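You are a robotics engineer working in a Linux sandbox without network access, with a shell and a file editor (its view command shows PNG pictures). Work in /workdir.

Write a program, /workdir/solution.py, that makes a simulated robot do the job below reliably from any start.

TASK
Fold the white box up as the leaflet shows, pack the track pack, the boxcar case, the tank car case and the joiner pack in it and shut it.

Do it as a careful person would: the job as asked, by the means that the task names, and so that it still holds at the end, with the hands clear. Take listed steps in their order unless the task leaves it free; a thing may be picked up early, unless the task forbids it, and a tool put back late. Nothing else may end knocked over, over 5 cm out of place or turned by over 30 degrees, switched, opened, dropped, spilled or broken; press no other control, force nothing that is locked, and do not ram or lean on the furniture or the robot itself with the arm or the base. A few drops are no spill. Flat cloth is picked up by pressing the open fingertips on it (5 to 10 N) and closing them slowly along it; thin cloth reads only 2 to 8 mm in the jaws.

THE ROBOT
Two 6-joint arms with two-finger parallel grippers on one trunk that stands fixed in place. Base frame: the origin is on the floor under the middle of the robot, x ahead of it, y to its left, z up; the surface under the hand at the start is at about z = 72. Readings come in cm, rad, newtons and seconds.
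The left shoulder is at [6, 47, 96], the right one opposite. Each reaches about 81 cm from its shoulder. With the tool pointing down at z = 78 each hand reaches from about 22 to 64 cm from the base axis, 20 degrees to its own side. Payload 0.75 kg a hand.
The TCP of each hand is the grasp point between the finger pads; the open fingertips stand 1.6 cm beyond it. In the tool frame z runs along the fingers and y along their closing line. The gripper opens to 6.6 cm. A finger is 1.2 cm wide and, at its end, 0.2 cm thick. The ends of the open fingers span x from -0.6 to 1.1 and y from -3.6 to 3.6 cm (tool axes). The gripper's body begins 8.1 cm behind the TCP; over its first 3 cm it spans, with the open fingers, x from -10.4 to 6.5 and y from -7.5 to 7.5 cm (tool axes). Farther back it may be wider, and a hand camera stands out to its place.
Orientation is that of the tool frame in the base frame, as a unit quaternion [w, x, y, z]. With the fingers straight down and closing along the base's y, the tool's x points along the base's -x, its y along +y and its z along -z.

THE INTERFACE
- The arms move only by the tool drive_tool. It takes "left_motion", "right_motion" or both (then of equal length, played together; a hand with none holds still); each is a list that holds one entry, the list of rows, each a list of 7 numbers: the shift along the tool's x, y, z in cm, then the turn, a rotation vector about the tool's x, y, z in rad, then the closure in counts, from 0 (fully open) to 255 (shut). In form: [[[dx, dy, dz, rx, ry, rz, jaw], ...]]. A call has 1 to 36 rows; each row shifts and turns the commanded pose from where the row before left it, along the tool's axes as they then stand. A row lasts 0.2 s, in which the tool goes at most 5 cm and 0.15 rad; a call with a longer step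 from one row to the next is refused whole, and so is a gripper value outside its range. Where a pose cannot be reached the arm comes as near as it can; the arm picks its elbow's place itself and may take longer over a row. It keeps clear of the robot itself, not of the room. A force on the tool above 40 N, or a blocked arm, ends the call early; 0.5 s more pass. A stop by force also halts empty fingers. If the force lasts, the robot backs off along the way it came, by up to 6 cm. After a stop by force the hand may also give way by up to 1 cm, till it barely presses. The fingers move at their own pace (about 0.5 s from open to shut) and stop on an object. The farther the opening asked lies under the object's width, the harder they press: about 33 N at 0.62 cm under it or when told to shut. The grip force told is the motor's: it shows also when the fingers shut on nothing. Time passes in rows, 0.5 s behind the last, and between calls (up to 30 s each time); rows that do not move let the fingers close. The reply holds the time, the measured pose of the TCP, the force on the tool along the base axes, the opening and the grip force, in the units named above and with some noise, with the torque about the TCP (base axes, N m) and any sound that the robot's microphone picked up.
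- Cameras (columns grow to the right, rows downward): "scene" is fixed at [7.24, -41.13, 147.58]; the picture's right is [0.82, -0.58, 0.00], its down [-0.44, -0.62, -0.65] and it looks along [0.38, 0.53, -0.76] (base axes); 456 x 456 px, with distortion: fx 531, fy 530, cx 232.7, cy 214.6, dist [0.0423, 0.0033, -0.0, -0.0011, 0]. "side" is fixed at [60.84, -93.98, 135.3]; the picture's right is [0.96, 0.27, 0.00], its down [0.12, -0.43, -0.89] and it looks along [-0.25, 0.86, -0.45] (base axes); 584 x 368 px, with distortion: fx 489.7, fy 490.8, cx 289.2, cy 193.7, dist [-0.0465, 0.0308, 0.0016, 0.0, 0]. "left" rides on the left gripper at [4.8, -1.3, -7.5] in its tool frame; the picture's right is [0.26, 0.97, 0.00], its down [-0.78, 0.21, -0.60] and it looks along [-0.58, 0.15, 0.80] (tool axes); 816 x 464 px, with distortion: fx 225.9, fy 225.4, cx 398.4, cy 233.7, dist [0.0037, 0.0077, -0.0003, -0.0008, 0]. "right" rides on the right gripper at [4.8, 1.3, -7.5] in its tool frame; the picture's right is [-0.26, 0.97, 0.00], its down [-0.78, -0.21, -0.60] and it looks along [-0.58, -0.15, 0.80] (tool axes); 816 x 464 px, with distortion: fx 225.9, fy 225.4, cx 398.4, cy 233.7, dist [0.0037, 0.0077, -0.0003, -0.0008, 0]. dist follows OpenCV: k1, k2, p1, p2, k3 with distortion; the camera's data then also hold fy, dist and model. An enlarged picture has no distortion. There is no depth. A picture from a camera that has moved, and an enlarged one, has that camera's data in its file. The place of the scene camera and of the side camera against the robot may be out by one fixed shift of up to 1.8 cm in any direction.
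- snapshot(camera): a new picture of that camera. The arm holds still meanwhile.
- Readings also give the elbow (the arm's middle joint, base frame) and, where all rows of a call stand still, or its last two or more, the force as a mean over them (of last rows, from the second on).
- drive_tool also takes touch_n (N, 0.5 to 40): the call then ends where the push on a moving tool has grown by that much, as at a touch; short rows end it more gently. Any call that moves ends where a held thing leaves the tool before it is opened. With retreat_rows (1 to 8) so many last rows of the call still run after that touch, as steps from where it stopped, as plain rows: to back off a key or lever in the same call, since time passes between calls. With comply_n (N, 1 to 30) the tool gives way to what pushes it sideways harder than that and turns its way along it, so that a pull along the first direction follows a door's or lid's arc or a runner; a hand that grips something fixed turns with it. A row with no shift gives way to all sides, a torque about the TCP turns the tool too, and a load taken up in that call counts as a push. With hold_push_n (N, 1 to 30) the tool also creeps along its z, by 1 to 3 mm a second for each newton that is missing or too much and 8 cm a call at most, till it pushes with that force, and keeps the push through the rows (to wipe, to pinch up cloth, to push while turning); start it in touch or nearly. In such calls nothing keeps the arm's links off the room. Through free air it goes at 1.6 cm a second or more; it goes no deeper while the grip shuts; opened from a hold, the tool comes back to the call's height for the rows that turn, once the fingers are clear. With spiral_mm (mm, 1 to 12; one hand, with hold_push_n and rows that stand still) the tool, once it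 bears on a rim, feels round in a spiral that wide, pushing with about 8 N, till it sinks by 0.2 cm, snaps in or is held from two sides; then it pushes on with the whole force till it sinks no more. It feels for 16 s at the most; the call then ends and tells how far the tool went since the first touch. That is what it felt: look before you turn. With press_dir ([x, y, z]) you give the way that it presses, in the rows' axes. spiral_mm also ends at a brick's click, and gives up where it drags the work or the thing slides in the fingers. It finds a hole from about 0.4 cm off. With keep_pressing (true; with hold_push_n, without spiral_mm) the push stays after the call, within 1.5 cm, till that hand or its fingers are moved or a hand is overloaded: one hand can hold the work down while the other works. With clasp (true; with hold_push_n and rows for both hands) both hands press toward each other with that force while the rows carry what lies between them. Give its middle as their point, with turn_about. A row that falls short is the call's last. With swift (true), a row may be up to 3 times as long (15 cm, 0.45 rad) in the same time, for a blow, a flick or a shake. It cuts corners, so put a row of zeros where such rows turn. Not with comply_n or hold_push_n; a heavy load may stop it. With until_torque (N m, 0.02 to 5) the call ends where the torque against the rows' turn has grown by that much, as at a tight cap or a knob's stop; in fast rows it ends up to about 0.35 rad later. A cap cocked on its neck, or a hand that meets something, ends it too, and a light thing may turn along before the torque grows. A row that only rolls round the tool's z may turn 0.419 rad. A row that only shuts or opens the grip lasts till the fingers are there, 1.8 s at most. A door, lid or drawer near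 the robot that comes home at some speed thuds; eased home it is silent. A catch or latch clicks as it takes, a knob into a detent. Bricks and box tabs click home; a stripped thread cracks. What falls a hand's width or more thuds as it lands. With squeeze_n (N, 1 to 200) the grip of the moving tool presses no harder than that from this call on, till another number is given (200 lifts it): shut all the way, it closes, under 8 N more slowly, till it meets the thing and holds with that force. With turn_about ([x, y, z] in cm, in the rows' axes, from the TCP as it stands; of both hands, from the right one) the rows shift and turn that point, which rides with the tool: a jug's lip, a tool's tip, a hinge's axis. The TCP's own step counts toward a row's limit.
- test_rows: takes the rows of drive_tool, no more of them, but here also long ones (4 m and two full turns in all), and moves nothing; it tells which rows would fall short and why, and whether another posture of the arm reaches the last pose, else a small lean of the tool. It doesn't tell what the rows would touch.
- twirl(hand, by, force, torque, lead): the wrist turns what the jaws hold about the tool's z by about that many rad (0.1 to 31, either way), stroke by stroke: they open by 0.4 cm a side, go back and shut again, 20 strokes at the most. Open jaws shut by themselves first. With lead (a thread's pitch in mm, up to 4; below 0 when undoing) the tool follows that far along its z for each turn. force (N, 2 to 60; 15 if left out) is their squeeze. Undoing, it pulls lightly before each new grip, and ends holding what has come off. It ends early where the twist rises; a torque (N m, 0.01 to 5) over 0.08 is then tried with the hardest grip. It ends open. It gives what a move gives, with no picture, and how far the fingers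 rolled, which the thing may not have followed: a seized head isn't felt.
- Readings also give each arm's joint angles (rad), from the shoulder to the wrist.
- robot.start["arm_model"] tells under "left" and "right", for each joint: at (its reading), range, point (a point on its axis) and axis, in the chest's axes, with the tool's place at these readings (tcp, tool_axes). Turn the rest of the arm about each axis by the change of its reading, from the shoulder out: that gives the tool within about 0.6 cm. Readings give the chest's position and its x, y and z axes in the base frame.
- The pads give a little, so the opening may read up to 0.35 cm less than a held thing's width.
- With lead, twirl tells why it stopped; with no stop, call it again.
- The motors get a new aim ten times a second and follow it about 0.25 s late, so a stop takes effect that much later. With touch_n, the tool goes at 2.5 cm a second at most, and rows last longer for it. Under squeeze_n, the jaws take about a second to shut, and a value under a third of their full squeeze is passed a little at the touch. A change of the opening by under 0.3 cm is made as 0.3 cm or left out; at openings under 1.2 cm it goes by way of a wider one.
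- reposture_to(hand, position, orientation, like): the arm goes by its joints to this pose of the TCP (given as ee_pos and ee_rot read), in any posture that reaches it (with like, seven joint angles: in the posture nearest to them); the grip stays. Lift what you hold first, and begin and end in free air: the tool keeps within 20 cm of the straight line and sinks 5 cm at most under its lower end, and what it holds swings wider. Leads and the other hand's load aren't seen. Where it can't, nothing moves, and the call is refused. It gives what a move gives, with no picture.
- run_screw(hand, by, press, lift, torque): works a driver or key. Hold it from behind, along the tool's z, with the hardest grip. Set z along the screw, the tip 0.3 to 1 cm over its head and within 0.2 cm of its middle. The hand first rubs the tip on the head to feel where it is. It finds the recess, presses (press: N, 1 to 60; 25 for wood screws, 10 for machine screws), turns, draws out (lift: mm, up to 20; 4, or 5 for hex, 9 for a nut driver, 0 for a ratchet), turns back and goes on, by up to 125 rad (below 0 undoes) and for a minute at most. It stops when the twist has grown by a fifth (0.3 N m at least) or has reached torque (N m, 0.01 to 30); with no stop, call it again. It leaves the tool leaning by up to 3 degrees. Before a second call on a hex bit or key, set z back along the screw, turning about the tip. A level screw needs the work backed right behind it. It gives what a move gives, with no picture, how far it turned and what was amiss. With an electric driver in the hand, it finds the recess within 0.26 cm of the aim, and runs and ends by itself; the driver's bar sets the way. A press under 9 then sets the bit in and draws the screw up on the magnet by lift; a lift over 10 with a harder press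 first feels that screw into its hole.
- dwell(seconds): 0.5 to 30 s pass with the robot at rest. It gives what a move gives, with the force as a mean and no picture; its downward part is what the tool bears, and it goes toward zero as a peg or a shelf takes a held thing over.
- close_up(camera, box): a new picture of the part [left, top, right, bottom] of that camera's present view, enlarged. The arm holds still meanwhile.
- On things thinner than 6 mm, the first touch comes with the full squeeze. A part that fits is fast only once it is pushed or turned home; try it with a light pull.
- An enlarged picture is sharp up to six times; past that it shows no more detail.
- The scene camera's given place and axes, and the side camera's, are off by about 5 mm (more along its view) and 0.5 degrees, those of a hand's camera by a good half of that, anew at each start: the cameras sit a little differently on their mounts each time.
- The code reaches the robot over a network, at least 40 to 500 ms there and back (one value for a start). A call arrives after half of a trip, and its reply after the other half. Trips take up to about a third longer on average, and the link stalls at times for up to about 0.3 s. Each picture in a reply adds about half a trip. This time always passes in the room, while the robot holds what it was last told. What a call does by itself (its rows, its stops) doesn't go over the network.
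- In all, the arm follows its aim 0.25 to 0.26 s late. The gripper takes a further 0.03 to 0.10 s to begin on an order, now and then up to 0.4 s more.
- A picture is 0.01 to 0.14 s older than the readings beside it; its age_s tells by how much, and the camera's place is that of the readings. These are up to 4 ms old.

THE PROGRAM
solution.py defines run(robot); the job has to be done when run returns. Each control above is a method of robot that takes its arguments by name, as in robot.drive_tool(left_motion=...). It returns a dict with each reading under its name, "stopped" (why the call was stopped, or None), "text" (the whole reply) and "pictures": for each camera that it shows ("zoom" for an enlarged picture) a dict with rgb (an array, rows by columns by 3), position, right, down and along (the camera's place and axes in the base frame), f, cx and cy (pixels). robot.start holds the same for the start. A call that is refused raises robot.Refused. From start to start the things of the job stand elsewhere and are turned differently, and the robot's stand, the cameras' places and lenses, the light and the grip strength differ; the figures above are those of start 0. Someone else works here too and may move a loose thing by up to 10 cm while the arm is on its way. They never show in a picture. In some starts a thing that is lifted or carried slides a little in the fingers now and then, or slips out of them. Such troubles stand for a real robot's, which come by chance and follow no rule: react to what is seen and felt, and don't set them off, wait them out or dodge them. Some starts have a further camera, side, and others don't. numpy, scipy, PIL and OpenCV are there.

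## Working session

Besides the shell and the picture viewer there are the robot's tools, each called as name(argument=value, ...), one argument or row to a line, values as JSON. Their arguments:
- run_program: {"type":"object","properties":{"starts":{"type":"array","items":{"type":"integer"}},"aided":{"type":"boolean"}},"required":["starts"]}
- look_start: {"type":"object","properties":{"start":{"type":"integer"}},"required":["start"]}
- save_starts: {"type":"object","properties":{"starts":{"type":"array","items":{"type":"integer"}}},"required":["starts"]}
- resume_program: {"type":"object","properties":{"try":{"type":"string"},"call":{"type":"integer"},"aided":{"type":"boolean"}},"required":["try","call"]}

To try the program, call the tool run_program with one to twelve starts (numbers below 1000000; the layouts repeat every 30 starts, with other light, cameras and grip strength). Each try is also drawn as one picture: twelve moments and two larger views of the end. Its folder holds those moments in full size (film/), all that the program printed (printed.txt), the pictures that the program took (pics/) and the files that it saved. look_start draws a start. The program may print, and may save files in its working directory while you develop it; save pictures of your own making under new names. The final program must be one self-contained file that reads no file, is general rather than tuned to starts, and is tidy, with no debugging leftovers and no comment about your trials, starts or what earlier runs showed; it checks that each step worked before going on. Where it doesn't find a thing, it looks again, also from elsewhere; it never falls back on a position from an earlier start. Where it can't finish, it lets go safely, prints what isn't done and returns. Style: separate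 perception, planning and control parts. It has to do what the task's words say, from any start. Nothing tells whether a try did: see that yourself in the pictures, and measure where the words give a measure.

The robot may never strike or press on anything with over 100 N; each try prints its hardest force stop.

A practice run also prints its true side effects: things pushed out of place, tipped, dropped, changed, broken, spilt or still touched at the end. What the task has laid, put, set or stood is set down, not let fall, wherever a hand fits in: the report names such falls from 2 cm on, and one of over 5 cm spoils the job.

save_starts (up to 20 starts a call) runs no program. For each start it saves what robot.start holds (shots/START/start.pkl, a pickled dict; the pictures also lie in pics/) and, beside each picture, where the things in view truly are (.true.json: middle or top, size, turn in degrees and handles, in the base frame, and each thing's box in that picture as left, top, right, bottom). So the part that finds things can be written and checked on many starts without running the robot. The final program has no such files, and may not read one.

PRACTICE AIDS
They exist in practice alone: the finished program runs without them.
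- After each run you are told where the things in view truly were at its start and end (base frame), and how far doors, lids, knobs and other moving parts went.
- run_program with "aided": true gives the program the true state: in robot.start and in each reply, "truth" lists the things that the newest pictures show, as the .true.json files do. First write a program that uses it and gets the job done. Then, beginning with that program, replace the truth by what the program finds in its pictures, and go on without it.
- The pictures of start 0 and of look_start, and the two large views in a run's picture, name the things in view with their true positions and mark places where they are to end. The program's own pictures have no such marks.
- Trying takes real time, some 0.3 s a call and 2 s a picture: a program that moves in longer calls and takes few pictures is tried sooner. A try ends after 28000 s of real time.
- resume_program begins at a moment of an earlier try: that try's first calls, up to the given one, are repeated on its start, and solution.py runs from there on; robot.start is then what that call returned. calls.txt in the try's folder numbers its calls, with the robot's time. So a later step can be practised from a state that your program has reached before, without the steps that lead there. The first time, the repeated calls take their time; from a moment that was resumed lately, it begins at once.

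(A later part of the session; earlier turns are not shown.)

```bash
cd /workdir; cat dev/f/e_job.py
```

```text
# ======================================================================================================================
# The job
# ======================================================================================================================


class Bench:
    """Knows where everything is, and gets hands and box to where the steps need them."""

    def __init__(self, robot):
        self.rig = Rig(robot)
        self.left, self.right = self.arms = self.rig.arms
        self.ways = Repertoire(*self.arms)
        self.box = self.room = None
        self.views, self.doubts, self.samples, self.lookouts = [], (), {}, {}
        self.attempt = 0

    def other(self, arm):
        return self.right if arm is self.left else self.left

    def travel(self, arm, goal):
        if arm.adrift and arm.p[2] > 6:
            with contextlib.suppress(Trouble):
                arm.anchor()
        arm.travel(route(self.room, self.box, arm, goal, self.other(arm).hand()))

    def park(self, arm):
        goal = dict(p=np.array([29.0, 47.0 if arm is self.left else -36.0, 25.0]), R=DOWN, w=OPEN)
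        if np.linalg.norm(arm.p - goal['p']) > 3:
            self.travel(arm, goal)

    def looks(self, arm, goals):
        views = []
        for goal in goals:
            self.travel(arm, goal)
            views.append(arm.look())
        return views

    def first_looks(self):
        views, shift = [], np.array([-3.0, 4.0, 1.0]) * (0, 1, -1)[self.attempt % 3]
        for arm in self.arms:
            arm.anchor()
        for x, ys, spins in ((36, (30, -20), (0, 0)), (40, (25, -22), (-90, 90)), (40, (42, -5), (70, -70))):
            goals = {arm: dict(q=arm.solve(np.array([x, y, 24.0]) + shift, turn(Z, spin) @ DOWN), w=OPEN)
                     for arm, y, spin in zip(self.arms, ys, spins)}
            self.rig.play(goals, STILL, STILL, step=4, swing=0.13)
            views += [arm.look() for arm in self.arms]
        self.samples = dict(zip(self.arms, views))
        return views

    def survey(self):
        """Finds the flat blank, and calibrates both arms on it. Then maps what stands around it."""
        eyes, views = [arm.eye for arm in self.arms], self.first_looks()
        box, matches = find_blank(views)
        matches = [edges for edges in matches if edges.convincing()]
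        if len(matches) < 2:
            raise Trouble('the flat box is not to be seen')
        self.box = calibrate(box, matches, eyes, (8, 3, 1, 1))
        self.map_room(views)
        for arm in self.arms:
            self.park(self.other(arm))
            for goal in self.lookouts[arm].varied(self.box, self.samples[arm], 8):
                views += self.looks(arm, [goal])
                matches += [edges for edges in [align(self.box, views[-1])] if edges.convincing()]
                self.box = calibrate(self.box, matches, eyes, (3, 1))
        for reach in (3, 2):
            matches = [Edges(self.box, view).match(reach) for view in views]
            self.box = calibrate(self.box, matches, eyes, (0.7,))
        if any(sum(edges.convincing() for edges in matches if edges.view.eye is eye) < 7 for eye in eyes):
            raise Trouble('the views of the flat box do not agree')
        self.map_room(views)
        self.views = views

    def map_room(self, views):
        for arm in self.arms:
            balance(arm.eye, self.box, views)
            arm.p, arm.R = arm.kin.forward(arm.q)
        self.room = Room(*find_table(views, self.box), find_leaflet(views, self.box))
        if (board := BOARD.find(views, 0.0)).clearness > 0.2:
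            self.room.slabs['board'] = board
        for name in PACKS:
            self.spot(name, views)
        self.lookouts = {arm: Lookouts(arm, self.room) for arm in self.arms}

    def spot(self, name, views, near=None):
        """Notes where the views show a pack, if they show it clearly."""
        rests = filter(None, [self.room.slabs.get('board'), Slab((17.4, 16.2, FLOOR), place=self.box.place)])
        if (pack := find_pack(name, views, rests, near)).clearness > 0.3:
            self.room.slabs[name] = pack
        return pack.clearness > 0.3

    def expect(self, angles, *doubts):
        """Notes the angles that a move should leave, and the creases (dicts of name to range) to look at after it."""
        self.box, self.doubts = self.box.but(angles), doubts

    def observe(self, arm):
        """Looks at the box till its place and the creases in doubt are known."""
        names, views, spots = [name for ranges in self.doubts for name in ranges], [], []
        for looked in range(3):
            goals = self.lookouts[arm].telling(self.box, names, self.samples[arm], self.other(arm).hand(), spots)
            views, spots = views + self.looks(arm, goals), spots + [goal['p'] for goal in goals]
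            for wide in False, True:
                box = track(self.box, views, self.doubts, wide)
                evidence = Evidence(box, views)
                lenient = looked == 2 and self.attempt >= 2
                known = not any(map(evidence.denies, names)) if lenient else all(map(evidence.confirms, names))
                if known and evidence.share() > 0.6 - 0.05 * looked:
                    self.box, self.views, self.doubts = box, views, ()
                    return
        raise Trouble('the box does not look as expected')

    def approach(self, arm, goal):
        """Goes to a pose above the work, and makes sure that the box is still where it was seen."""
        self.travel(arm, goal)
        seen = self.box
        if Evidence(seen, [arm.look()]).share() > 0.5:
            return
        self.observe(arm)
        if np.abs((self.box.place - seen.place) * [1, 1, 0.3]).max() > 0.6:
            raise Trouble('the box is no longer where it was')
        self.travel(arm, goal)

    def arrange(self, ways, wishes=(), near=None):
        """Moves the box, if need be, to where one of the ways is easy. Gives the best way."""
        for moves in range(4):
            choosy = self.attempt >= 2 and not moves
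            if near is None and not choosy and self.room.best(ways, self.box) > FAIR / (1 + moves):
                break
            place = self.room.site(self.box, ways, self.ways.movers(self.box), wishes, near, 0.1 if choosy else 0.4)
            if np.allclose(place, self.box.place):
                break
            self.shift(place)
            near = None
        return self.room.choose(ways, self.box)

    def shift(self, place):
        ends = np.array([self.box.place, place])
        way = max(self.ways.movers(self.box), key=lambda way: self.room.fitness(way, self.box, ends).min())
        arm, path = way.arm, [self.box.moved(ends[0] + (ends[1] - ends[0]) * t) for t in steps(0, 1, 0.25)]
        self.park(self.other(arm))
        if isinstance(way, Drag):
            self.approach(arm, way.pose(self.box, 6))
            arm.land(way.pose(self.box), 10)
            self.box = path[-1]
            arm.go(*map(way.pose, path), STILL, step=1.2)
            arm.go(dict(way.pose(self.box, 2), F=0 * Z))
        else:
            self.pinch(way)
            self.box = path[-1]
            arm.go(*[way.pose(box, 3.4) for box in path], STILL, STILL, step=1.5, swing=0.06)
            arm.settle()
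            arm.let_go(4.5)
        self.observe(arm)

    def pinch(self, way):
        arm = way.arm
        self.approach(arm, dict(backed(way.pose(self.box), 4.2), w=3.0))
        arm.settle()
        arm.go(way.pose(self.box), step=1)
        arm.go(dict(w=0), STILL, squeeze_n=200)

    def withdraw(self):
        """Opens the jaws a little and draws both hands back from whatever they are at."""
        for arm in self.arms:
            for distance in (7, 4, 2):
                with contextlib.suppress(Trouble):
                    if arm.p[2] < 20:
                        arm.let_go(distance, min(OPEN, max(arm.width, 1) + 1))
                    break

    def look_afresh(self):
        """After trouble: hands off, and nothing is taken for granted about the box's place and its loose flaps."""
        self.withdraw()
        if self.views:
            self.doubts = [ranges if len(ranges) > 1 else {name: FLAPS[name] for name in ranges}
                           for ranges in self.doubts]
            self.park(self.right)
            self.observe(self.left)


class Creasing(Bench):
    """Bends up the flaps whose creases lie on the table."""

    GAP = 0.55

    @staticmethod
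    def springback(angle):
        """Where a crease comes to rest after it was bent this far."""
        return max(0.0, 0.58 * (angle - 12))

    @staticmethod
    def stance(way):
        """How far the outer fingertip stands beyond the flat flap's edge, and the tool's roll."""
        p, R = way.arm.pose()
        return way.out @ (p - way.crease) + way.arm.width / 2 - way.length, np.degrees(np.arcsin(R[:, 2] @ way.out))

    def catch(self, way, lean=-1.3):
        """Stands the open jaws astride a flat flap and closes them on its edge; gives the roll that they end at."""
        arm, p = way.arm, way.crease + way.out * (way.length + self.GAP - OPEN / 2)
        arm.go(dict(p=p + 0.8 * Z, R=way.tool(-3), w=OPEN), STILL, STILL)
        arm.settle()
        for landing in range(3):
            arm.go(dict(p=p, F=-12 * Z), step=0.5)
            gap = self.stance(way)[0]
            if abs(gap - self.GAP) < 0.25 or landing == 2:
                break
            p = p + way.out * (self.GAP - gap)
            arm.go(dict(F=0 * Z), dict(p=p + 0.5 * Z), STILL)
        arm.go(dict(R=way.tool(lean)), STILL)
        arm.bear(22, 28)
        roll, error = lean, lean - self.stance(way)[1]
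        if abs(error) > 0.25:
            roll += 1.3 * error
            arm.go(dict(R=way.tool(roll)), STILL)
        sweep = [dict(R=way.tool(roll + 0.3 * k), p=p - way.out * gap / 2 * min(1, k / 4)) for k in range(1, 7)]
        arm.go(*[goal for move in [dict(w=way.length - 0.4), *sweep] for goal in (move, STILL)], squeeze_n=6)
        return roll + 1.8

    def lift_edge(self, way):
        """Raises a flat flap by the friction on its edge, to leave it a little bent. Tells if the edge held."""
        arm, roll = way.arm, self.catch(way)
        w = arm.width
        inside, held = w / 2 - way.out @ (arm.p - way.crease), w > way.length + 0.05
        for top, squeeze in (2.5, 6), (5, 9), (8, 11), (13, 12), (20, 12):
            if held:
                arm.go(*[way.pose(inside, t, w) for t in steps(roll, top, 1.5)], squeeze_n=squeeze)
                arm.bear(14, 31)
                roll, held = top, arm.width > way.length - 0.2
        w = max(arm.width, way.length)
        arm.go(dict(F=0.7 * arm.F), *[way.pose(inside, t, w) for t in steps(roll, min(roll, 7), 5)],
               *way.release(inside, min(roll, 6), w + 0.5))
        return roll > 13

    def rock(self, way, rest, limit, hold):
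        """Rolls the hand over its inner fingertip, which bends a flap on; from half way up, shuts it to `limit`."""
        arm, length = way.arm, way.length
        inside, start = min(OPEN - 0.45 - length * cosd(rest), length - 0.45), min(2.0, rest - 5)
        height = length * sind(rest - start) - inside * sind(start)

        def lead(roll):
            """The flap's angle against the line between the fingertips."""
            sine = min(1, (height + inside * sind(roll)) / length, sind(rest + (90 - rest) * roll / 46))
            return np.degrees(np.arcsin(sine))

        def span(roll):
            return inside * cosd(roll) + length * cosd(lead(roll))

        def gripping(roll):
            return dict(way.pose(inside, roll, span(roll)), w=span(roll) - np.interp(lead(roll), [45, 65], [0.9, 0.1]))

        tilt = max([10] + [roll for roll in range(10, 47) if roll + lead(roll) <= limit])
        top = tilt + lead(tilt)
        arm.go(dict(way.pose(inside, start, OPEN, 0.6), w=OPEN), STILL, STILL, step=2)
        arm.settle(tolerance=0.12)
        arm.go(dict(way.pose(inside, start, OPEN), F=-14 * Z), step=0.5)
        arm.bear(18, 26)
        arm.go(dict(gripping(start), w=span(start)), gripping(start), STILL, STILL, squeeze_n=9)
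        arm.go(*map(gripping, steps(start, tilt, 3.5)))
        if hold and rest > 45:
            narrowest = inside * (cosd(tilt) - sind(tilt) * np.tan(np.radians(limit - 90 - tilt)))
            folds = [dict(way.pose(inside, tilt, w), w=w) for w in steps(span(tilt), max(0.3, narrowest), 0.35)]
            arm.bear(10, 28)
            arm.go(*folds, STILL, STILL, squeeze_n=200)
            self.rig.wait(hold)
            arm.go(*folds[::-2])
            top = limit
        back = [roll for roll in steps(tilt, start, 5) if roll + lead(roll) > self.springback(top) + 12] or [tilt]
        arm.go(dict(F=0.5 * arm.F), *map(gripping, back), *way.release(inside, back[-1], span(back[-1]) + 0.7))
        return self.springback(top)

    def unhand(self, way):
        """After a stop, frees the jaws from a flap without pulling at it."""
        arm, roll = way.arm, self.stance(way)[1]
        inner = arm.pose()[0] - turn(way.axis, roll) @ way.out * arm.width / 2
        inside, z = way.out @ (way.crease - inner), max(inner[2], 0) + 0.25
        opening = [dict(way.pose(inside, roll, w, z), w=w) for w in steps(arm.width, OPEN, 0.5)]
        arm.go(dict(way.pose(inside, roll, arm.width, z), F=0 * Z), *opening, way.pose(inside, 2, OPEN, z),
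               way.pose(inside, 2, OPEN, z + 2))

    def raise_flap(self, name, least, limit, hold=0, then=()):
        """Bends a flap again and again, till it stays up at `least` or more. The flaps in `then` come next."""
        for _ in range(14):
            rest = self.box[name]
            if rest >= least:
                return
            way = self.arrange(self.ways.straddles(name), [self.ways.straddles(later) for later in then])
            self.park(self.other(way.arm))
            self.approach(way.arm, dict(way.aim(self.box).pose(1, 0, OPEN, 7), w=OPEN))
            way.aim(self.box)
            self.expect({}, {name: FLAPS[name]})
            try:
                if rest < 4.5:
                    expected = 6 * any(self.lift_edge(way) for _ in range(2))
                else:
                    expected = self.rock(way, rest, limit + (least + 5 - rest) * (rest > 78), hold)
            except Trouble:
                self.unhand(way)
                raise
            ears = [{ear: (-45, 12)} for ear in PANELS if PANELS[ear][0] == name and expected > 70]
            self.expect({name: expected}, {name: (max(-3, rest - 15), expected + 24)}, *ears)
            self.observe(way.arm)
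        raise Trouble(f'the {name} does not stay up')


class Folding(Creasing):
    """The leaflet's steps up to the open box."""

    def twist(self, way, top):
        """Swings an ear to `top` and keeps it there a while, with the box pinned to the table."""
        arm, pin, rest = way.arm, way.pin, self.box[way.name]
        self.approach(arm, dict(way.pose(self.box, rest, 7.5), w=3.0))
        box = self.box
< truncated lines 312-335 >
...s)
                self.observe(way.arm)

    def latch(self, way, box):
        """Squeezes the doubled wall and drags its inner half down, till both tabs have clicked into their slots."""
        arm = way.arm
        arm.settle(3)
        for w, z in (1.8, 1.6), (1.3, 1.3), (0.95, 1.0), (0.6, 0.7):
            arm.go(way.jaws(box, w, z), STILL, STILL, step=0.3)
        arm.go(dict(w=0), STILL, STILL)
        for squeeze in 12, 20, 200, 12, 20, 200:
            arm.go(dict(w=1.0), STILL, way.jaws(box, 1.0, 2.0), STILL, STILL, step=0.5)
            arm.go(dict(w=0), STILL, STILL, squeeze_n=squeeze)
            arm.go(dict(p=arm.p - Z, F=-15 * Z), STILL, STILL, dict(F=0 * Z), step=0.3)
            if self.rig.clicks >= 2:
                return

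    def latched(self):
        """Whether the front wall stands, and its tabs were heard or it has been pressed home time and again."""
        return self.box['front wall'] > 80 and (self.rig.clicks >= 2 or self.attempt >= 3)

    def fold_front(self):
        if self.latched():
            return
        shut = {'front wall': 90, 'wall top': 90, 'inner wall': 90}
        end = self.room.site(self.box.but(shut), self.ways.curls(False), self.ways.movers(self.box))
        pinch = self.room.choose(self.ways.curls(False), self.box.moved(end)).pinch
        self.arrange(self.ways.curls(True, [pinch]), near=end)
        way = self.room.choose(self.ways.curls(False, [pinch]), self.box.moved(end))
        self.park(self.right)
        self.pinch(pinch)
        start = self.box
        self.left.go(pinch.pose(start, roll=way.TILT), STILL, STILL, step=1, swing=0.05)
        self.left.settle()
        self.travel(self.right, way.pose(start, way.UNDER[0]))
        self.right.settle()
        self.right.go(way.pose(start, way.UNDER[1]), STILL, STILL, step=0.7)
        self.right.settle()
        path = [(start.moved(start.place + (end - start.place) * key[0]), key) for key in way.RISE + way.OVER]
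        self.box = start.moved(end)
        self.expect(shut, {'front wall': (0, 105)}, {'wall top': (0, 105), 'inner wall': (0, 105)})
        self.rig.play(*[{self.left: pinch.pose(box), self.right: way.pose(box, key)} for box, key in path],
                      STILL, STILL, step=0.7, swing=0.06)
        self.latch(way, self.box)
        if self.rig.clicks >= 2:
            self.expect({}, {'front wall': (30, 105)})
        self.right.let_go(9)
        self.left.let_go(5)
        self.park(self.right)
        self.observe(self.left)
        if not self.latched():
            raise Trouble('the front wall did not latch')

    def raise_back(self):
        """Bends the back wall up, and the lid a little. The wall stays half open for the packing."""
        if self.box['back wall'] > 25:
            return
        way, (left, right) = self.arrange(self.ways.scoops(), [self.ways.shuts()]), self.arms
        self.park(left)
        self.approach(right, dict(way.clamp(self.box, z=7.5), w=2.5))
        box = self.box
        right.settle()
        right.go(way.clamp(box), step=1)
        right.settle()
        right.go(dict(w=0), STILL, squeeze_n=200)
        self.travel(left, way.behind(box))
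        left.settle()
        right.go(way.clamp(box, way.PITCH), STILL, STILL, swing=0.05)
        left.go(dict(p=box.at(0, 26.5, 4.5)), step=1.5)
        self.expect({'back wall': 37, 'lid': 8}, {'back wall': (0, 70), 'lid': (-5, 35)})
        self.rig.play(*[{left: way.push(box, wall, 0), right: way.clamp(box, way.PITCH * share)}
                        for wall, share in ((20, 1), (30, 1), (40, 0.5), (50, 0))], step=1.5)
        rise = [way.push(box, min(90, angle), max(0, angle - 90)) for angle in steps(50, 115, 5)]
        left.go(*rise, step=1.5)
        self.rig.wait(6)
        left.go(*rise[::-1], *[way.push(box, wall, 0) for wall in steps(55, 20, 5)], way.behind(box), step=1.5)
        right.let_go(6)
        self.park(right)
        self.observe(left)
        if self.box['back wall'] <= 25:
            raise Trouble('the back wall does not stay up')


class Packing(Bench):
    """Lays the packs side by side into the open box."""

    def __init__(self, robot):
        super().__init__(robot)
        self.waiting, self.tries = list(PACKS), dict.fromkeys(PACKS, 0)

    def inside(self, name):
        return name in self.room.slabs and self.room.slabs[name].base == FLOOR

    def seek(self, names):
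        """Looks for packs where they were last seen, then further and further around."""
        slabs, middle = self.room.slabs, (self.box.place + 42 * X) / 2
        for looked, spread in enumerate((3, 12, 24, 24)):
            places = [slabs[name].place if name in slabs and looked < 2 else middle for name in names]
            cells = around(2 * Z, (spread, spread, 0), (spread / 2, spread / 2, 1))
            points = np.concatenate([cells + place * [1, 1, 0] for place in places])
            arm = self.left if (points[:, 1].mean() > 8) != (looked == 3) else self.right
            self.park(self.other(arm))
            goals = self.lookouts[arm].over(points, self.box, self.samples[arm], self.other(arm).hand(), 2 + looked)
            views = self.looks(arm, goals)
            if not (names := [name for name in names if not self.spot(name, views)]):
                return
        raise Trouble(f'the {names[0]} is not to be seen')

    def strike_off(self, name):
        """Counts a pack as packed if it lies in the box, out of the way of the lid and of the packs still to come."""
        coming = [other for other in self.waiting if not self.inside(other)]
        if self.inside(name) and spare(self.room.slabs[name], self.box, coming) > -0.12 * (self.tries[name] - 1):
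            self.waiting.remove(name)
            del self.room.slabs[name]

    def grasps(self, name):
        """Of the ways to stow a pack that can take it from where it lies, the easiest one for each grasp."""
        ways, room = self.ways.stows(name, self.room.slabs[name]), self.room.holding(self.box)
        for way in ways:
            way.limit = room.access(way)[0]
        ways.sort(key=lambda way: way.limit)
        return list({(way.arm, way.lean, way.flip): way for way in ways if way.limit > 0.3}.values())

    def hover(self, way, goal):
        """Goes to a pose above a pack, and takes the pack's place from there."""
        self.park(self.other(way.arm))
        self.travel(way.arm, goal)
        before = way.pack.place
        if not self.spot(way.name, [way.arm.look()], before):
            raise Trouble(f'the {way.name} is no longer where it was')
        way.pack = self.room.slabs[way.name]
        if np.abs((way.pack.place - before) * [1, 1, 0.15]).max() > 1.5:
            raise Trouble(f'the {way.name} has moved')

    def rake(self, name):
        """Draws a pack to where a hand that reaches into the box can take it."""
        pack = self.room.slabs[name]
        stows = self.ways.stows(name, pack)
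        self.arrange(stows)
        for stow in stows:
            stow.limit = self.room.fitness(stow, self.box)
        way, shift = self.room.holding(self.box).raking(self.ways.rakes(name, pack), [s for s in stows if s.limit > 0])
        self.hover(way, dict(way.pose(5), w=OPEN))
        way.arm.land(way.pose(), 8)
        self.room.slabs[name] = way.pack.at(way.pack.place + shift, way.pack.base)
        way.arm.go(dict(p=way.arm.p + shift), STILL, step=1)
        way.arm.go(dict(F=0 * Z), dict(p=way.arm.p + 3 * Z))

    def carry(self, way):
        arm, put = way.arm, way.put(self.box)
        arm.go(way.take(2.5), STILL)
        arm.settle()
        arm.go(way.take(0.3), STILL, step=1)
        arm.settle()
        arm.go(way.take(), dict(w=0), STILL, STILL, squeeze_n=22)
        across = dict(q=arm.solve(put['p'] + way.CARRY * Z, put['R']))
        for goals in [dict(way.take(1.5), w=0)], [dict(way.take(way.CARRY), w=0), across], [lifted(put, 6)]:
            if np.abs(arm.width + 0.15 - way.pack.size).min() > 0.5:
                raise Trouble(f'the {way.name} is not in the jaws')
            arm.go(*goals, STILL, step=2.5)
        arm.settle()
        arm.go(lifted(put, 0.6), STILL, step=1.2)
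        arm.settle()
        arm.go(lifted(put, -0.1), STILL, step=0.4)
        self.room.slabs[way.name] = laid(way.name, self.box)
        arm.go(*[dict(w=arm.width + play) for play in (0, 0.35, 0.7)], STILL)
        arm.go(backed(put, 3), lifted(backed(put, 3), 6), STILL, STILL, step=2)

    def prospect(self, name):
        """How easy it is to stow a pack from where it lies, with the box moved if need be."""
        if not (ways := self.grasps(name)):
            return 0.0
        return max(0.0, self.room.prospects(self.box, ways, self.ways.movers(self.box))[1].max())

    def stow(self, names):
        """Stows the first of these packs that is easy to get, or else makes one easier to get."""
        prospects = {name: self.prospect(name) for name in names}
        name = max(names, key=lambda name: min(prospects[name], FAIR) - 0.2 * self.tries[name])
        self.tries[name] += 1
        if not self.inside(name):
            if prospects[name] < 0.3 / self.tries[name] or self.tries[name] % 5 == 0:
                return self.rake(name)
            later = [self.grasps(other) for other in names if other != name and prospects[other]]
            self.arrange(self.grasps(name), [*later, self.ways.shuts()])
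        way = self.room.choose(self.grasps(name), self.box)
        self.hover(way, way.take(6))
        self.carry(way)
        view = way.arm.look()
        self.observe(way.arm)
        if self.spot(name, [view, *self.views], self.room.slabs[name].place):
            self.strike_off(name)

    def fill(self):
        """Stows the packs that are waiting, beginning with any that lie amiss in the box."""
        for _ in range(12):
            if not self.waiting:
                return
            names = list(filter(self.inside, self.waiting)) or list(self.waiting)
            self.seek(names)
            for name in names:
                self.strike_off(name)
            if names := [name for name in names if name in self.waiting]:
                self.stow(names)
        raise Trouble('the packs do not get into place')

    def review(self):
        """Gets the box to where it can be shut, and makes sure that all packs still lie well in it."""
        self.fill()
        self.arrange(self.ways.shuts())
        self.waiting = list(PACKS)
        self.room.slabs.update({name: laid(name, self.box) for name in PACKS})
        self.fill()


class Shutting(Bench):
    """Shuts the lid, with its wings and its tuck flap inside."""

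    def lower_lid(self, way, box):
        left = self.left
        self.travel(left, way.behind(box))
        walls = [min(20, box['back wall'] - 12), *steps(20, 90, 5)]
        left.go(*[way.push(box, wall, 0) for wall in walls], STILL, step=1.5)
        left.go(*[way.push(box, 90, lid) for lid in steps(0, 48, 4)], STILL, step=1.5)
        left.go(*[way.push(box, 90, lid) for lid in steps(48, 74, 4)], STILL, step=1)
        left.go(way.astride(box, -8, 0), STILL, step=0.8)
        left.go(way.astride(box, -8, 6.55), STILL, step=0.4)
        left.go(way.astride(box, -20, 6.55), way.astride(box, -30, 6.55), swing=0.05)
        left.go(way.hinge(box), STILL, STILL, step=0.4)
        left.settle()

    def tuck_in(self, way, box):
        left, right = self.arms
        touch = way.vee(box, 20, box['lid flap'])
        right.go(way.stop(box, -12.5, 5.5), way.stop(box, -13.5, 10), backed(touch, 3.5), backed(touch, 1.5),
                 STILL, STILL)
        right.settle()
        right.go(touch, STILL, step=0.5)
        for gape, tuck in (20, 72), (20, 90), (19, 110), (15, 110), (11.5, 106):
            right.go(way.vee(box, gape, tuck), STILL, STILL, step=0.3)
            right.settle()
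        right.go(way.press(box, 20, 4.6), way.press(box, 15, 6.5), STILL, step=0.5, swing=0.06)
        right.go(way.press(box, 15, 6.5, 2.2), dict(F=-5 * Z), STILL, STILL, step=0.4)
        self.rig.wait(10)
        left.go(dict(p=left.p - 5 * left.R[:, 2]), step=0.7)
        right.go(dict(F=0 * Z), dict(p=right.p + 3 * Z), step=0.4)

    def is_shut(self):
        return self.box['back wall'] + self.box['lid'] > 174

    def shut(self):
        if self.is_shut():
            return
        way = self.arrange(self.ways.shuts())
        self.park(self.left)
        self.approach(self.right, way.stop(self.box, -12.5, 7.5))
        box = self.box
        self.right.go(way.stop(box, -10.5, 4.5), STILL)
        self.right.settle()
        self.right.go(way.stop(box), step=0.7)
        self.right.settle()
        self.expect({'back wall': 60, 'lid': 40}, {'back wall': (30, 90), 'lid': (5, 100)})
        self.lower_lid(way, box)
        self.tuck_in(way, box)
        self.expect({'back wall': 88, 'lid': 93}, *self.doubts)
        self.park(self.right)
        self.observe(self.left)
        if not self.is_shut():
            raise Trouble('the lid does not stay shut')


class Job(Folding, Packing, Shutting):
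    def agenda(self):
        flap = functools.partial(functools.partial, self.raise_flap)
        return {'find the box': self.survey,
                'raise the right side wall': flap('right side', 83, 152, 10, ['left side']),
                'raise the left side wall': flap('left side', 83, 152, 10),
                'fold the ears in': self.fold_ears,
                'latch the front wall': self.fold_front,
                'fold the right wing': flap('right lid wing', 92, 165, 8, ['left lid wing', 'lid flap']),
                'fold the left wing': flap('left lid wing', 92, 165, 8, ['lid flap']),
                'fold the tuck flap': flap('lid flap', 42, 104),
                'raise the back wall': self.raise_back,
                'pack the box': self.fill,
                'check the packs': self.review,
                'shut the lid': self.shut}

    def achieve(self, name, step):
        """Tries a step till it has worked, with a fresh look after any trouble. Tells if it has."""
        for attempt in range(9):
            self.attempt = attempt
            try:
                if attempt:
                    self.look_afresh()
                step()
                return True
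            except (Trouble, ValueError) as trouble:
                print(f'Trying to {name}: {trouble}')
        return False

    def work(self):
        """Does the steps in their order and clears the hands. Gives the names of the steps that are left undone."""
        agenda = self.agenda()
        undone = list(itertools.dropwhile(lambda name: self.achieve(name, agenda[name]), agenda))
        self.withdraw()
        for arm in self.arms if self.views else ():
            with contextlib.suppress(Trouble):
                self.park(arm)
        return undone


def run(robot):
    undone = Job(robot).work()
    print('Not done: ' + ', '.join(undone) if undone else 'The box is folded, packed and shut.')
```

```bash
cd /workdir; sed -n 305,340p dev/f/e_job.py; cat dev/f/a_geometry.py
```

```text
    """The leaflet's steps up to the open box."""

    def twist(self, way, top):
        """Swings an ear to `top` and keeps it there a while, with the box pinned to the table."""
        arm, pin, rest = way.arm, way.pin, self.box[way.name]
        self.approach(arm, dict(way.pose(self.box, rest, 7.5), w=3.0))
        box = self.box
        arm.settle()
        arm.go(way.pose(box, rest), step=1)
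        self.travel(pin.arm, lifted(pin.pose(box), 1.5))
        pin.arm.settle()
        pin.arm.go(dict(pin.pose(box), F=-10 * Z), step=0.7)
        self.expect({way.name: 90}, {way.name: FLAPS[way.name]})
        arm.go(dict(w=0), STILL, squeeze_n=200)
        arm.go(*[way.pose(box, angle) for angle in steps(rest, top, 7.5)], STILL, STILL, swing=0.14)
        self.rig.wait(4)
        arm.go(*[way.pose(box, angle) for angle in steps(top, 92, 7.5)], dict(w=2.5), STILL, way.pose(box, 92, 7.5),
               swing=0.14)
        pin.arm.go(dict(F=0 * Z), lifted(pin.pose(box), 5))
        self.park(pin.arm)

    def fold_ears(self):
        ears = [self.ways.twists(side, end) for side in (1, -1) for end in (-1, 1)]
        for k, ways in enumerate(ears):
            tries = 0
            while not 85 - self.attempt < (rest := self.box[ways[0].name]) < 99 + self.attempt:
                if (tries := tries + 1) > 3:
                    raise Trouble(f'the {ways[0].name} does not stay in')
                self.park(self.right)
                way = self.arrange(ways, ears[k + 1:k + 3])
                self.twist(way, 80 if rest > 95 else 154 + 4 * tries)
                self.observe(way.arm)

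    def latch(self, way, box):
        """Squeezes the doubled wall and drags its inner half down, till both tabs have clicked into their slots."""
        arm = way.arm
"""Folds the white mailer box, packs the four packs into it and shuts it.

Lengths are in cm, forces in N and the angles of creases in degrees. Points are given in the base frame, but with
z counted from the table top. A hand's pose is that of the point between its fingertips.

Parts: geometry (arms, box), perception (hand cameras), planning (poses, places), control (arms), the job's steps.
"""
import contextlib
import copy
import functools
import itertools
import re

import cv2
import numpy as np
from scipy import ndimage
from scipy.spatial.transform import Rotation

# ======================================================================================================================
# Geometry
# ======================================================================================================================

X, Y, Z = np.eye(3)
TABLE = 72.0 * Z
TIP = 1.6
OPEN = 6.59
DOWN = np.diag([-1.0, 1.0, -1.0])


class Trouble(Exception):
    """A move or a look did not go as planned."""


def sind(angle):
    return np.sin(np.radians(angle))


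def cosd(angle):
    return np.cos(np.radians(angle))


def unit(v):
    return np.asarray(v, float) / np.linalg.norm(v)


def cross(a, b):
    return np.array([a[1] * b[2] - a[2] * b[1], a[2] * b[0] - a[0] * b[2], a[0] * b[1] - a[1] * b[0]], float)


def rotation(vector):
    return cv2.Rodrigues(np.asarray(vector, float))[0]


def turn(axis, angle):
    return rotation(np.radians(angle) * np.asarray(axis, float))


def rotvec(R):
    return Rotation.from_matrix(R).as_rotvec()


def heading(v):
    return np.degrees(np.arctan2(v[1], v[0]))


def tool(closing, along=-Z):
    """Orientation of a hand whose fingers point along `along` and close along `closing`."""
    z = unit(along)
    y = unit(closing - z * (closing @ z))
    return np.stack([cross(y, z), y, z], 1)


def steps(start, end, size):
    """Values from just after `start` to `end`, at most `size` apart."""
    return np.linspace(start, end, max(1, int(np.ceil(abs(end - start) / size))) + 1)[1:]


def grid(*axes):
    return np.stack(np.meshgrid(*axes, indexing='ij'), -1).reshape(-1, len(axes))


class Kinematics:
    """One arm: waist, shoulder, elbow and a spherical wrist. Joint angles are always those that the arm reads."""

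    JOINTS = [0, 1, 3, 4, 5, 6]

    def __init__(self, model, chest):
        at, points = np.array(model['at'])[self.JOINTS], np.array(model['point'])[self.JOINTS] + chest
        self.range = np.array(model['range'])[self.JOINTS]
        self.shoulder, self.lean, self.offsets = points[1], np.eye(3), np.zeros(6)
        self.sign = np.sign(model['axis'][0][2])
        self.upper, self.fore = np.linalg.norm(points[2] - points[1]), np.linalg.norm(points[4] - points[2])
        self.hand = np.linalg.norm(np.array(model['tcp']) + chest - points[4]) + TIP
        self.crook = np.arccos((points[2] - points[1])[2] / self.upper) - at[1]
        self.range[2], self.range[4, 0] = (self.crook + 0.15, 2.78), 0.2

    def skewed(self, offsets, shift, lean):
        """The same arm with its joints' zeros off, and its base shifted and leaning."""
        arm = copy.copy(self)
        arm.offsets, arm.shoulder, arm.lean = offsets, self.shoulder + shift, rotation([*lean, 0])
        return arm

    def chain(self, q):
        """The hand's pose, and a point on each joint's axis with that axis."""
        q, spin = q + self.offsets, Z * self.sign
        waist = self.lean @ rotation(spin * q[0])
        fore = waist @ rotation(Y * (q[1] + q[2]))
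        rolled = fore @ rotation(spin * q[3])
        R = rolled @ rotation(Y * q[4]) @ rotation(spin * q[5])
        elbow = self.shoulder + self.upper * (waist @ rotation(Y * (q[1] + self.crook)))[:, 2]
        wrist = elbow + self.fore * fore[:, 2]
        points = np.array([self.shoulder, self.shoulder, elbow, wrist, wrist, wrist])
        axes = np.array([spin, waist[:, 1], waist[:, 1], fore @ spin, rolled[:, 1], R @ spin])
        return wrist + self.hand * R[:, 2], R, points, axes

    def forward(self, q):
        return self.chain(q)[:2]

    def inverse(self, p, R):
        """Joint angles with the elbow up, for one pose or a stack of them; nan where out of reach."""
        d, R = (p - self.hand * R[..., 2] - self.shoulder) @ self.lean, self.lean.T @ R
        r = np.linalg.norm(d, axis=-1)
        azimuth, dip = np.arctan2(d[..., 1], d[..., 0]), np.arccos(d[..., 2] / r)
        with np.errstate(invalid='ignore'):
            up = dip - np.arccos((r * r + self.upper ** 2 - self.fore ** 2) / (2 * r * self.upper))
            fore = dip + np.arccos((r * r + self.fore ** 2 - self.upper ** 2) / (2 * r * self.fore))
        ca, sa, cf, sf = (a[..., None] for a in (np.cos(azimuth), np.sin(azimuth), np.cos(fore), np.sin(fore)))
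        out = ca * R[..., 0, :] + sa * R[..., 1, :]
        wx, wy, wz = cf * out - sf * R[..., 2, :], ca * R[..., 1, :] - sa * R[..., 0, :], sf * out + cf * R[..., 2, :]
        return np.stack([self.sign * azimuth, up - self.crook, fore - up + self.crook,
                         self.sign * np.arctan2(wy[..., 2], wx[..., 2]), np.arccos(np.clip(wz[..., 2], -1, 1)),
                         self.sign * np.arctan2(wz[..., 1], -wz[..., 0])], -1) - self.offsets

    def margin(self, q):
        """How far the joints are from their limits, from the stretched elbow and from the straight wrist."""
        return np.nan_to_num(np.minimum(q - self.range[:, 0], self.range[:, 1] - q).min(-1), nan=-1.0)


def mirror(outline):
    return [(-u, v) for u, v in outline]


def both(half):
    return half + mirror(half)[::-1]


# The blank: u runs across it, v toward the lid. Each panel: its parent, a point on its crease, the way from the
# crease out over the panel, and its outline.
SIDE = [(9.1, -8.22), (14.35, -8.22), (14.35, 8.22), (9.1, 8.22)]
FRONT_EAR = [(9.37, -8.22), (14.2, -8.22), (14.2, -12.3), (13.2, -14.3), (9.37, -14.3)]
BACK_EAR = [(9.37, 8.22), (14.2, 8.22), (14.2, 12.0), (13.2, 13.9), (9.37, 13.9)]
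WING = [(8.8, 14.1), (9.8, 14.4), (10.7, 15.0), (12.0, 16.5), (13.45, 19.0), (13.45, 27.85), (8.8, 29.6)]
PANELS = {
    'floor': (None, (0, 0), (1, 0), both([(9.1, -8.45), (9.1, 8.45)])),
    'right side': ('floor', (9.1, 0), (1, 0), SIDE),
    'left side': ('floor', (-9.1, 0), (-1, 0), mirror(SIDE)),
    'right front ear': ('right side', (11.8, -8.22), (0, -1), FRONT_EAR),
    'left front ear': ('left side', (-11.8, -8.22), (0, -1), mirror(FRONT_EAR)),
    'right back ear': ('right side', (11.8, 8.22), (0, 1), BACK_EAR),
    'left back ear': ('left side', (-11.8, 8.22), (0, 1), mirror(BACK_EAR)),
    'front wall': ('floor', (0, -8.45), (0, -1), both([(9.22, -8.45), (9.22, -13.65)])),
    'wall top': ('front wall', (0, -13.65), (0, -1), both([(8.93, -13.65), (8.93, -14.13)])),
    'inner wall': ('wall top', (0, -14.13), (0, -1),
                   both([(8.9, -14.13), (8.6, -19.28), (6.8, -19.28), (6.6, -19.47), (3.5, -19.47), (3.3, -19.28)])),
    'back wall': ('floor', (0, 8.45), (0, 1), both([(9.22, 8.45), (9.22, 13.69)])),
    'lid': ('back wall', (0, 13.69), (0, 1), both([(8.8, 13.69), (8.8, 30.0)])),
    'right lid wing': ('lid', (8.8, 23), (1, 0), WING),
    'left lid wing': ('lid', (-8.8, 23), (-1, 0), mirror(WING)),
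    'lid flap': ('lid', (0, 30.0), (0, 1), both([(8.55, 30.0), (7.3, 34.6)])),
}
HALF_CARD, FLOOR = 0.08, 0.16


class Box:
    """The box's place (x, y, yaw) and the angle of each crease, all reached by name."""

    def __init__(self, x=0.0, y=0.0, yaw=0.0, state=None):
        self.state = {**dict.fromkeys(PANELS, 0.0), **(state or {}), 'x': x, 'y': y, 'yaw': yaw}
        self.R, self.origin, self.frames = turn(Z, yaw), np.array([x, y, 0.0]), {}

    def __getitem__(self, name):
        return self.state[name]

    @property
    def place(self):
        return np.array([self['x'], self['y'], self['yaw']])

    def but(self, changes):
        state = {**self.state, **changes}
        return Box(state['x'], state['y'], state['yaw'], state)

    def moved(self, place):
        return Box(*place, self.state)

    def at(self, u, v, z=0.0):
        return self.origin + self.R @ [u, v, z]

    def local(self, points):
        return (points - self.origin) @ self.R

    def frame(self, name):
        """Rotation and shift that take the flat blank's coordinates of a panel to where it is now."""
        if name not in self.frames:
            parent, pivot, out, _ = PANELS[name]
            if parent is None:
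                self.frames[name] = self.R, self.at(0, 0, HALF_CARD)
            else:
                (R, t), crease = self.frame(parent), np.array([*pivot, 0.0])
                fold = turn([out[1], -out[0], 0], self[name])
                self.frames[name] = R @ fold, t + R @ (crease - fold @ crease)
        return self.frames[name]

    def on(self, name, u, v, off=0.0):
        """A point of a panel, `off` from its middle plane toward the inside of the box."""
        R, t = self.frame(name)
        return t + R @ [u, v, off]

    def corners(self):
        return np.array([self.on(name, *point) for name, panel in PANELS.items() for point in panel[3]])
```

```bash
cd /workdir; sed -n 1,330p dev/f/c_planning.py
```

```text
# ======================================================================================================================
# Planning
# ======================================================================================================================

JAW = np.array([(0.9, 0.2, 0), (-0.2, 0.2, 0), (1.7, 1.2, -3.5), (-1.4, 1.2, -3.5), (2.5, 2.3, -7), (-2.5, 2.3, -7)])
BODY = np.r_[grid([-2.4, 2.4], [-7.2, 7.2], [-10.5]), grid([-10.4, 6.5], [-2, 2], [-9.7]), [(-12, 0, -14), (6.5, 0, -13)],
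             grid([-3.3, 3.3], [-3.3, 3.3], [-15, -22])]
PLACES = grid(np.arange(28, 57, 1.5), np.arange(-8, 42, 2.0), np.arange(-40, 46, 5.0))
EASY, FAIR = 2.5, 0.9


def hand_points(w):
    jaw = JAW + [0, w / 2, 0]
    return np.r_[jaw, jaw * [1, -1, 1], BODY]


def leaning(box, lean, side=0.0):
    """Closing along v, with the fingers pointing toward +v by `lean` and toward +u by `side`."""
    return box.R @ turn(Y, -side) @ turn(X, lean) @ DOWN


def lifted(goal, height):
    return {**goal, 'p': goal['p'] + height * Z}


def backed(goal, distance):
    return {**goal, 'p': goal['p'] - distance * goal['R'][:, 2]}


def apart(hands, other):
    """Roughly how far each of a stack of hands (as points) is from another hand."""
    return np.linalg.norm(hands[..., None, :] - other, axis=-1).min((1, 2)) - 4


def crowding(goals, other):
    """By how much a hand at any of these goals comes too near to the other hand at its goal."""
    hands = np.array([goal['p'] + hand_points(goal.get('w', 0)) @ goal['R'].T for goal in [other, *goals]])
    return max(0, 0.3 - apart(hands[1:], hands[0]).min())


class Way:
    """One way for the hands to do a step. `poses` lists, arm by arm, the poses that decide whether it can be done."""

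    cost, limit = 0.0, EASY

    def __init__(self, **choices):
        vars(self).update(choices)

    @classmethod
    def all(cls, **choices):
        return [cls(**dict(zip(choices, values))) for values in itertools.product(*choices.values())]


class Drag(Way):
    """The open fingertips press on the flat blank to drag it."""

    def pose(self, box, z=0.1):
        return dict(p=box.at(0, 5, z), R=box.R @ turn(Z, self.spin) @ DOWN, w=OPEN)

    def poses(self, box):
        return [(self.arm, [self.pose(box, 6), self.pose(box)])]


class Pinch(Way):
    """The jaws hold a standing side wall (`side` is 1 for the right one); `roll` lifts that side of the box."""

    @property
    def cost(self):
        return abs(self.lean) / 60 + 0.2 * (self.arm.name == 'right')

    def pose(self, box, z=3.3, roll=0.0):
        raised = turn(box.R[:, 1], -self.side * roll)
        return dict(p=box.at(-9.1 * self.side, self.v) + raised @ box.R @ [18.2 * self.side, 0, z],
                    R=raised @ box.R @ turn(X, self.lean) @ tool(self.flip * X))

    def poses(self, box):
        return [(self.arm, [dict(self.pose(box, z), w=3.0) for z in (7.5, 3.3)])]


class Straddle(Way):
    """One fingertip holds the card down inside a crease that lies on the table; the other one bends the flap up."""

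    @property
    def cost(self):
        return abs(self.along) / 20 + 0.8 * (self.arm.name == 'right')

    def aim(self, box):
        _, pivot, out, outline = PANELS[self.name]
        self.length = ((np.array(outline) - pivot) @ out).max()
        self.out = box.R @ [*out, 0]
        self.axis = cross(self.out, Z)
        self.crease = box.at(*pivot) + self.along * self.axis
        return self

    def tool(self, roll):
        return turn(self.axis, roll) @ tool(self.flip * self.out)

    def pose(self, inside, roll, span, z=0.0):
        """The inner fingertip stands `inside` the crease, the outer one `span` from it along the ray at `roll`."""
        ray = turn(self.axis, roll) @ self.out
        return dict(p=self.crease - inside * self.out + z * Z + ray * span / 2, R=self.tool(roll))

    def release(self, inside, roll, span):
        """The jaws open to `span`, then all the way as the hand stands up and stops pressing."""
        return [dict(self.pose(inside, roll, span), w=span), dict(self.pose(inside, 1, OPEN), w=OPEN),
                dict(self.pose(inside, 1, OPEN, 0.6), F=0 * Z)]

    def poses(self, box):
        self.aim(box)
        keys = ((0.7, -3, OPEN, 7), (0.7, -3, OPEN, 0), (1.2, 16, 6, 0), (2.5, 26, 4.5, 0), (3.3, 36, 3, 0), (1.2, 46, 5.8, 0),
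                (3.3, 46, 1, 0))
        return [(self.arm, [dict(self.pose(*key), w=key[2]) for key in keys])]


class Pin(Way):
    """The shut fingertips hold the flat front flap down, away from the ears on `side`."""

    @property
    def cost(self):
        return self.tilt / 100

    def pose(self, box):
        R = box.R @ turn(Z, self.toward) @ turn(Y, -self.tilt) @ DOWN
        return dict(p=box.at(-7.2 * self.side, -17.8, 0.2), R=R, w=0.0)

    def poses(self, box):
        return [(self.arm, [lifted(self.pose(box), 6), self.pose(box)])]


class Twist(Way):
    """The jaws hold an ear from above and swing it round its crease, while the other hand pins the box."""

    def cost(self):
        return self.pin.cost + crowding([self.pose(Box(), angle) for angle in range(-30, 161, 10)], self.pin.pose(Box()))

    @property
    def name(self):
        return f"{'right' if self.side > 0 else 'left'} {'back' if self.end > 0 else 'front'} ear"

    def pose(self, box, angle, z=3.3):
        way = box.R @ [-self.side * sind(angle), self.end * cosd(angle), 0]
        return dict(p=box.at(9.1 * self.side, 8.22 * self.end, z) + 4.3 * way, R=tool(self.flip * cross(Z, way)))

    def poses(self, box):
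        swing = [dict(self.pose(box, *key), w=2.5) for key in ((-33, 7.5), (-33,), (30,), (95,), (164,))]
        return [(self.arm, swing), *self.pin.poses(box)]


class Curl(Way):
    """The left hand holds the box by its right wall; the right one curls the front flap over and squeezes it home.

    Each key: the share of the way from the box's first place to its second, u and v (from the crease) and z of the
    inner fingertip, the tool's lean and side tilt, and the opening.
    """

    UNDER = (0, 5.5, -12.5, 2.0, 45, 0, 0), (0, 5.5, -9.9, 2.0, 45, 0, 0)
    RISE = (0, 5, -9, 3, 45, 0, 0), (0.15, 4, -7.5, 4.3, 45, 0, 0), (0.4, 3, -5.5, 6.2, 45, 0, 1.5), (0.7, 1.5, -3, 7.8, 45, 0, 3)
    OVER = ((1, 0, -0.3, 8.6, 45, 0, 4.6), (1, 0, 1.4, 8.3, 45, 0, 4.6), (1, 0, 2.8, 7.3, 45, 0, 4.6),
            (1, 0, 3.5, 5.4, 40, 0.23, 4.7), (1, 0, 3.3, 3.8, 25, 0.55, 3.75), (1, 0, 2.9, 2.4, 10, 0.9, 3.05),
            (1, 0, 2.4, 1.8, 0, 1, 2.5))
    TILT = 16

    def cost(self):
        near = crowding([self.pose(Box(), key) for key in self.RISE + self.OVER], self.pinch.pose(Box()))
        return abs(self.tilt - 22) / 15 + self.pinch.cost + near

    def pose(self, box, key):
        _, u, v, z, lean, side, w = key
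        R = leaning(box, lean, side * self.tilt)
        return dict(p=box.at(u, v - 8.45, z) - R[:, 1] * w / 2, R=R, w=w)

    def jaws(self, box, w, z):
        return self.pose(box, (1, 0, w - 0.08, z, 0, 1, w))

    def poses(self, box):
        if self.first:
            held = [dict(self.pinch.pose(box, 7.5), w=3.0)] + [dict(self.pinch.pose(box, roll=r), w=0.0) for r in (0, self.TILT)]
            return [(self.pinch.arm, held), (self.arm, [self.pose(box, key) for key in self.UNDER])]
        keys = [self.pose(box, key) for key in self.OVER[::2]] + [self.jaws(box, 2.5, 0.9)]
        return [(self.pinch.arm, [dict(self.pinch.pose(box, z), w=3.0) for z in (3.3, 7.5)]), (self.arm, keys)]


class Lid(Way):
    """A way in which the left hand's shut fingertips push the lid from behind."""

    @staticmethod
    def push(box, wall, lid, clear=0.0):
        lean = np.interp(wall + lid, [30, 90, 180], [-62, -50, -25])
        return dict(p=box.but({'back wall': wall, 'lid': lid}).on('lid', 0, 27, -0.2 - clear), R=leaning(box, lean), w=0.0)

    def behind(self, box):
        """Where these fingertips come down, beyond the lid's end."""
        return dict(self.push(box, 0, 0), p=box.at(0, 37, 4.5))


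class Scoop(Lid):
    """The right hand pitches the box by its front wall, so that the left one gets under the lid."""

    PITCH = 16

    @property
    def cost(self):
        return abs(self.tilt - 25) / 15

    def clamp(self, box, pitch=0.0, z=2.8):
        pitched = turn(box.R[:, 0], pitch)
        return dict(p=box.at(0, -8.5) + pitched @ box.R @ [0, 0.3, z], R=pitched @ leaning(box, 0, self.tilt))

    def poses(self, box):
        pushes = [self.behind(box)] + [self.push(box, *key) for key in ((20, 0), (55, 0), (90, 0), (90, 25))]
        clamps = [dict(self.clamp(box, *key), w=2.5) for key in ((0, 7.5), (0, 2.8), (self.PITCH, 2.8))]
        return [(self.left, pushes), (self.right, clamps)]


class Shut(Lid):
    """The left hand lowers the lid and straddles its hinge; the right one bends the tuck flap in and presses.

    `gape` is the lid's angle above the level.
    """

    @property
    def cost(self):
        return self.tilt / 25

    def stop(self, box, v=-8.7, z=3.6):
        return dict(p=box.at(0, v, z), R=leaning(box, 50), w=0.0)

    @staticmethod
    def hinge(box, gape=20):
        shape = box.but({'back wall': 87, 'lid': 93 - gape})
        front, rear = shape.on('lid', 0, 19, -HALF_CARD), shape.on('back wall', 0, 12.05, -HALF_CARD)
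        _, v, z = (front - rear) @ box.R
        return dict(p=(front + rear) / 2, R=leaning(box, -np.degrees(np.arctan2(z, -v))), w=np.hypot(v, z))

    def astride(self, box, lean, w):
        """With the front fingertip where `hinge` has it."""
        goal, R = self.hinge(box), leaning(box, lean)
        return dict(p=goal['p'] - goal['R'][:, 1] * goal['w'] / 2 + R[:, 1] * w / 2, R=R, w=w)

    def vee(self, box, gape, tuck, wall=86.3):
        shape = box.but({'back wall': wall, 'lid': 180 - wall - gape, 'lid flap': tuck})
        top, front = shape.on('lid', 0, 27, -HALF_CARD), shape.on('lid flap', 0, 32.8, -HALF_CARD)
        _, v, z = (top - front) @ box.R
        R = box.R @ turn(X, np.degrees(np.arctan2(z, v))) @ turn(Y, -self.tilt) @ DOWN
        return dict(p=(top + front) / 2, R=R, w=np.hypot(v, z))

    def press(self, box, lean, w, sink=0.0):
        """With the upper fingertip where the last `vee` has it."""
        goal, R = self.vee(box, 11.5, 106), box.R @ turn(X, lean) @ turn(Y, -self.tilt) @ DOWN
        return dict(p=goal['p'] + goal['R'][:, 1] * goal['w'] / 2 - R[:, 1] * w / 2 - sink * Z, R=R, w=w)

    def poses(self, box):
        pushes = [self.push(box, *key) for key in ((30, 0, 2), (90, 0), (90, 40), (90, 74))]
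        pushes += [self.astride(box, -8, 0.0), self.astride(box, -8, OPEN), self.hinge(box)]
        tucks = [self.stop(box), self.stop(box, -13.5, 10), backed(self.vee(box, 20, 50), 3.5), self.vee(box, 11.5, 106)]
        return [(self.left, pushes), (self.right, tucks + [self.press(box, 15, 6.5, 2.3)])]


class Stow(Way):
    """A pack is taken with the fingers leaning along its length, and set down at its spot (u, v, turn) in the box."""

    SPOTS = {'track pack': (-5.0, 0.0, 90), 'boxcar case': (-0.15, -2.55, 90), 'tank car case': (4.9, -2.55, 90),
             'joiner pack': (2.4, 4.25, 0)}
    DEPTH, CARRY = 0.8, 11.0

    @property
    def spot(self):
        return self.SPOTS[self.name]

    @property
    def width(self):
        return self.pack.size[1 if self.spot[2] else 0]

    @property
    def cost(self):
        swept = abs(self.spot[1] - np.sign(self.lean) * (4.5 * sind(abs(self.lean)) + 2) / cosd(self.lean))
        return abs(self.lean) / 100 + abs(self.roll) / 12 + 0.4 * (self.arm.name == 'left') + 9 * (swept > 7.6)

    def take(self, z=0.0):
        x, y, yaw = self.pack.place
        R = turn(Z, yaw - self.spot[2] + self.half) @ turn(Y, self.roll) @ turn(X, self.lean) @ tool(self.flip * X)
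        play = 1.2 if self.pack.base == FLOOR else 2.2
        return dict(p=np.array([x, y, self.pack.base + self.DEPTH + z]), R=R, w=min(OPEN, self.width + play))

    def put(self, box, z=0.0):
        R = box.R @ turn(X, self.lean) @ tool(self.flip * X)
        return dict(p=box.at(*self.spot[:2], FLOOR + self.DEPTH + z), R=R)

    def reaches(self):
        return [self.take(z) for z in (0, 3, 6, self.CARRY)]

    def poses(self, box):
        return [(self.arm, [dict(self.put(box, z), w=self.width + 0.6) for z in (self.CARRY, 5, 0)])]


def laid(name, box):
    """A pack as it should lie in the box."""
    u, v, spin = Stow.SPOTS[name]
    return PACKS[name].at(box.at(u, v) + (box['yaw'] + spin) * Z, FLOOR)


def spare(pack, box, coming):
    """How far a pack in the box keeps from where the wings, the tuck flap and the packs still to come need room."""
    u, v, _ = box.local(pack.outline()).T
    gaps = [laid(name, box).outside(pack.outline()).min() - 0.35 for name in coming]
    return min(8.2 - np.abs(u).max(), v.min() + 7.4, 8.3 - v.max(), *gaps)


class Rake(Way):
    """The fingertips press on a pack's top to draw it to where it is easier to take."""

    @property
    def cost(self):
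        return self.tilt / 100

    def pose(self, z=0.0):
        p = np.r_[self.pack.place[:2], self.pack.top + z]
        return dict(p=p, R=turn(Z, heading(p - self.arm.kin.shoulder)) @ turn(Y, -self.tilt) @ DOWN, w=1.0)

    def reaches(self):
        return [self.pose(z) for z in (0.5, 5)]


class Room:
    """What stands around the work: the table's edge, the wall, the leaflet, the board, the packs and the robot's deck."""

    def __init__(self, edge, wall, leaflet):
        self.edge, self.wall, self.leaflet, self.slabs = edge, wall, Box(*leaflet), {}
```

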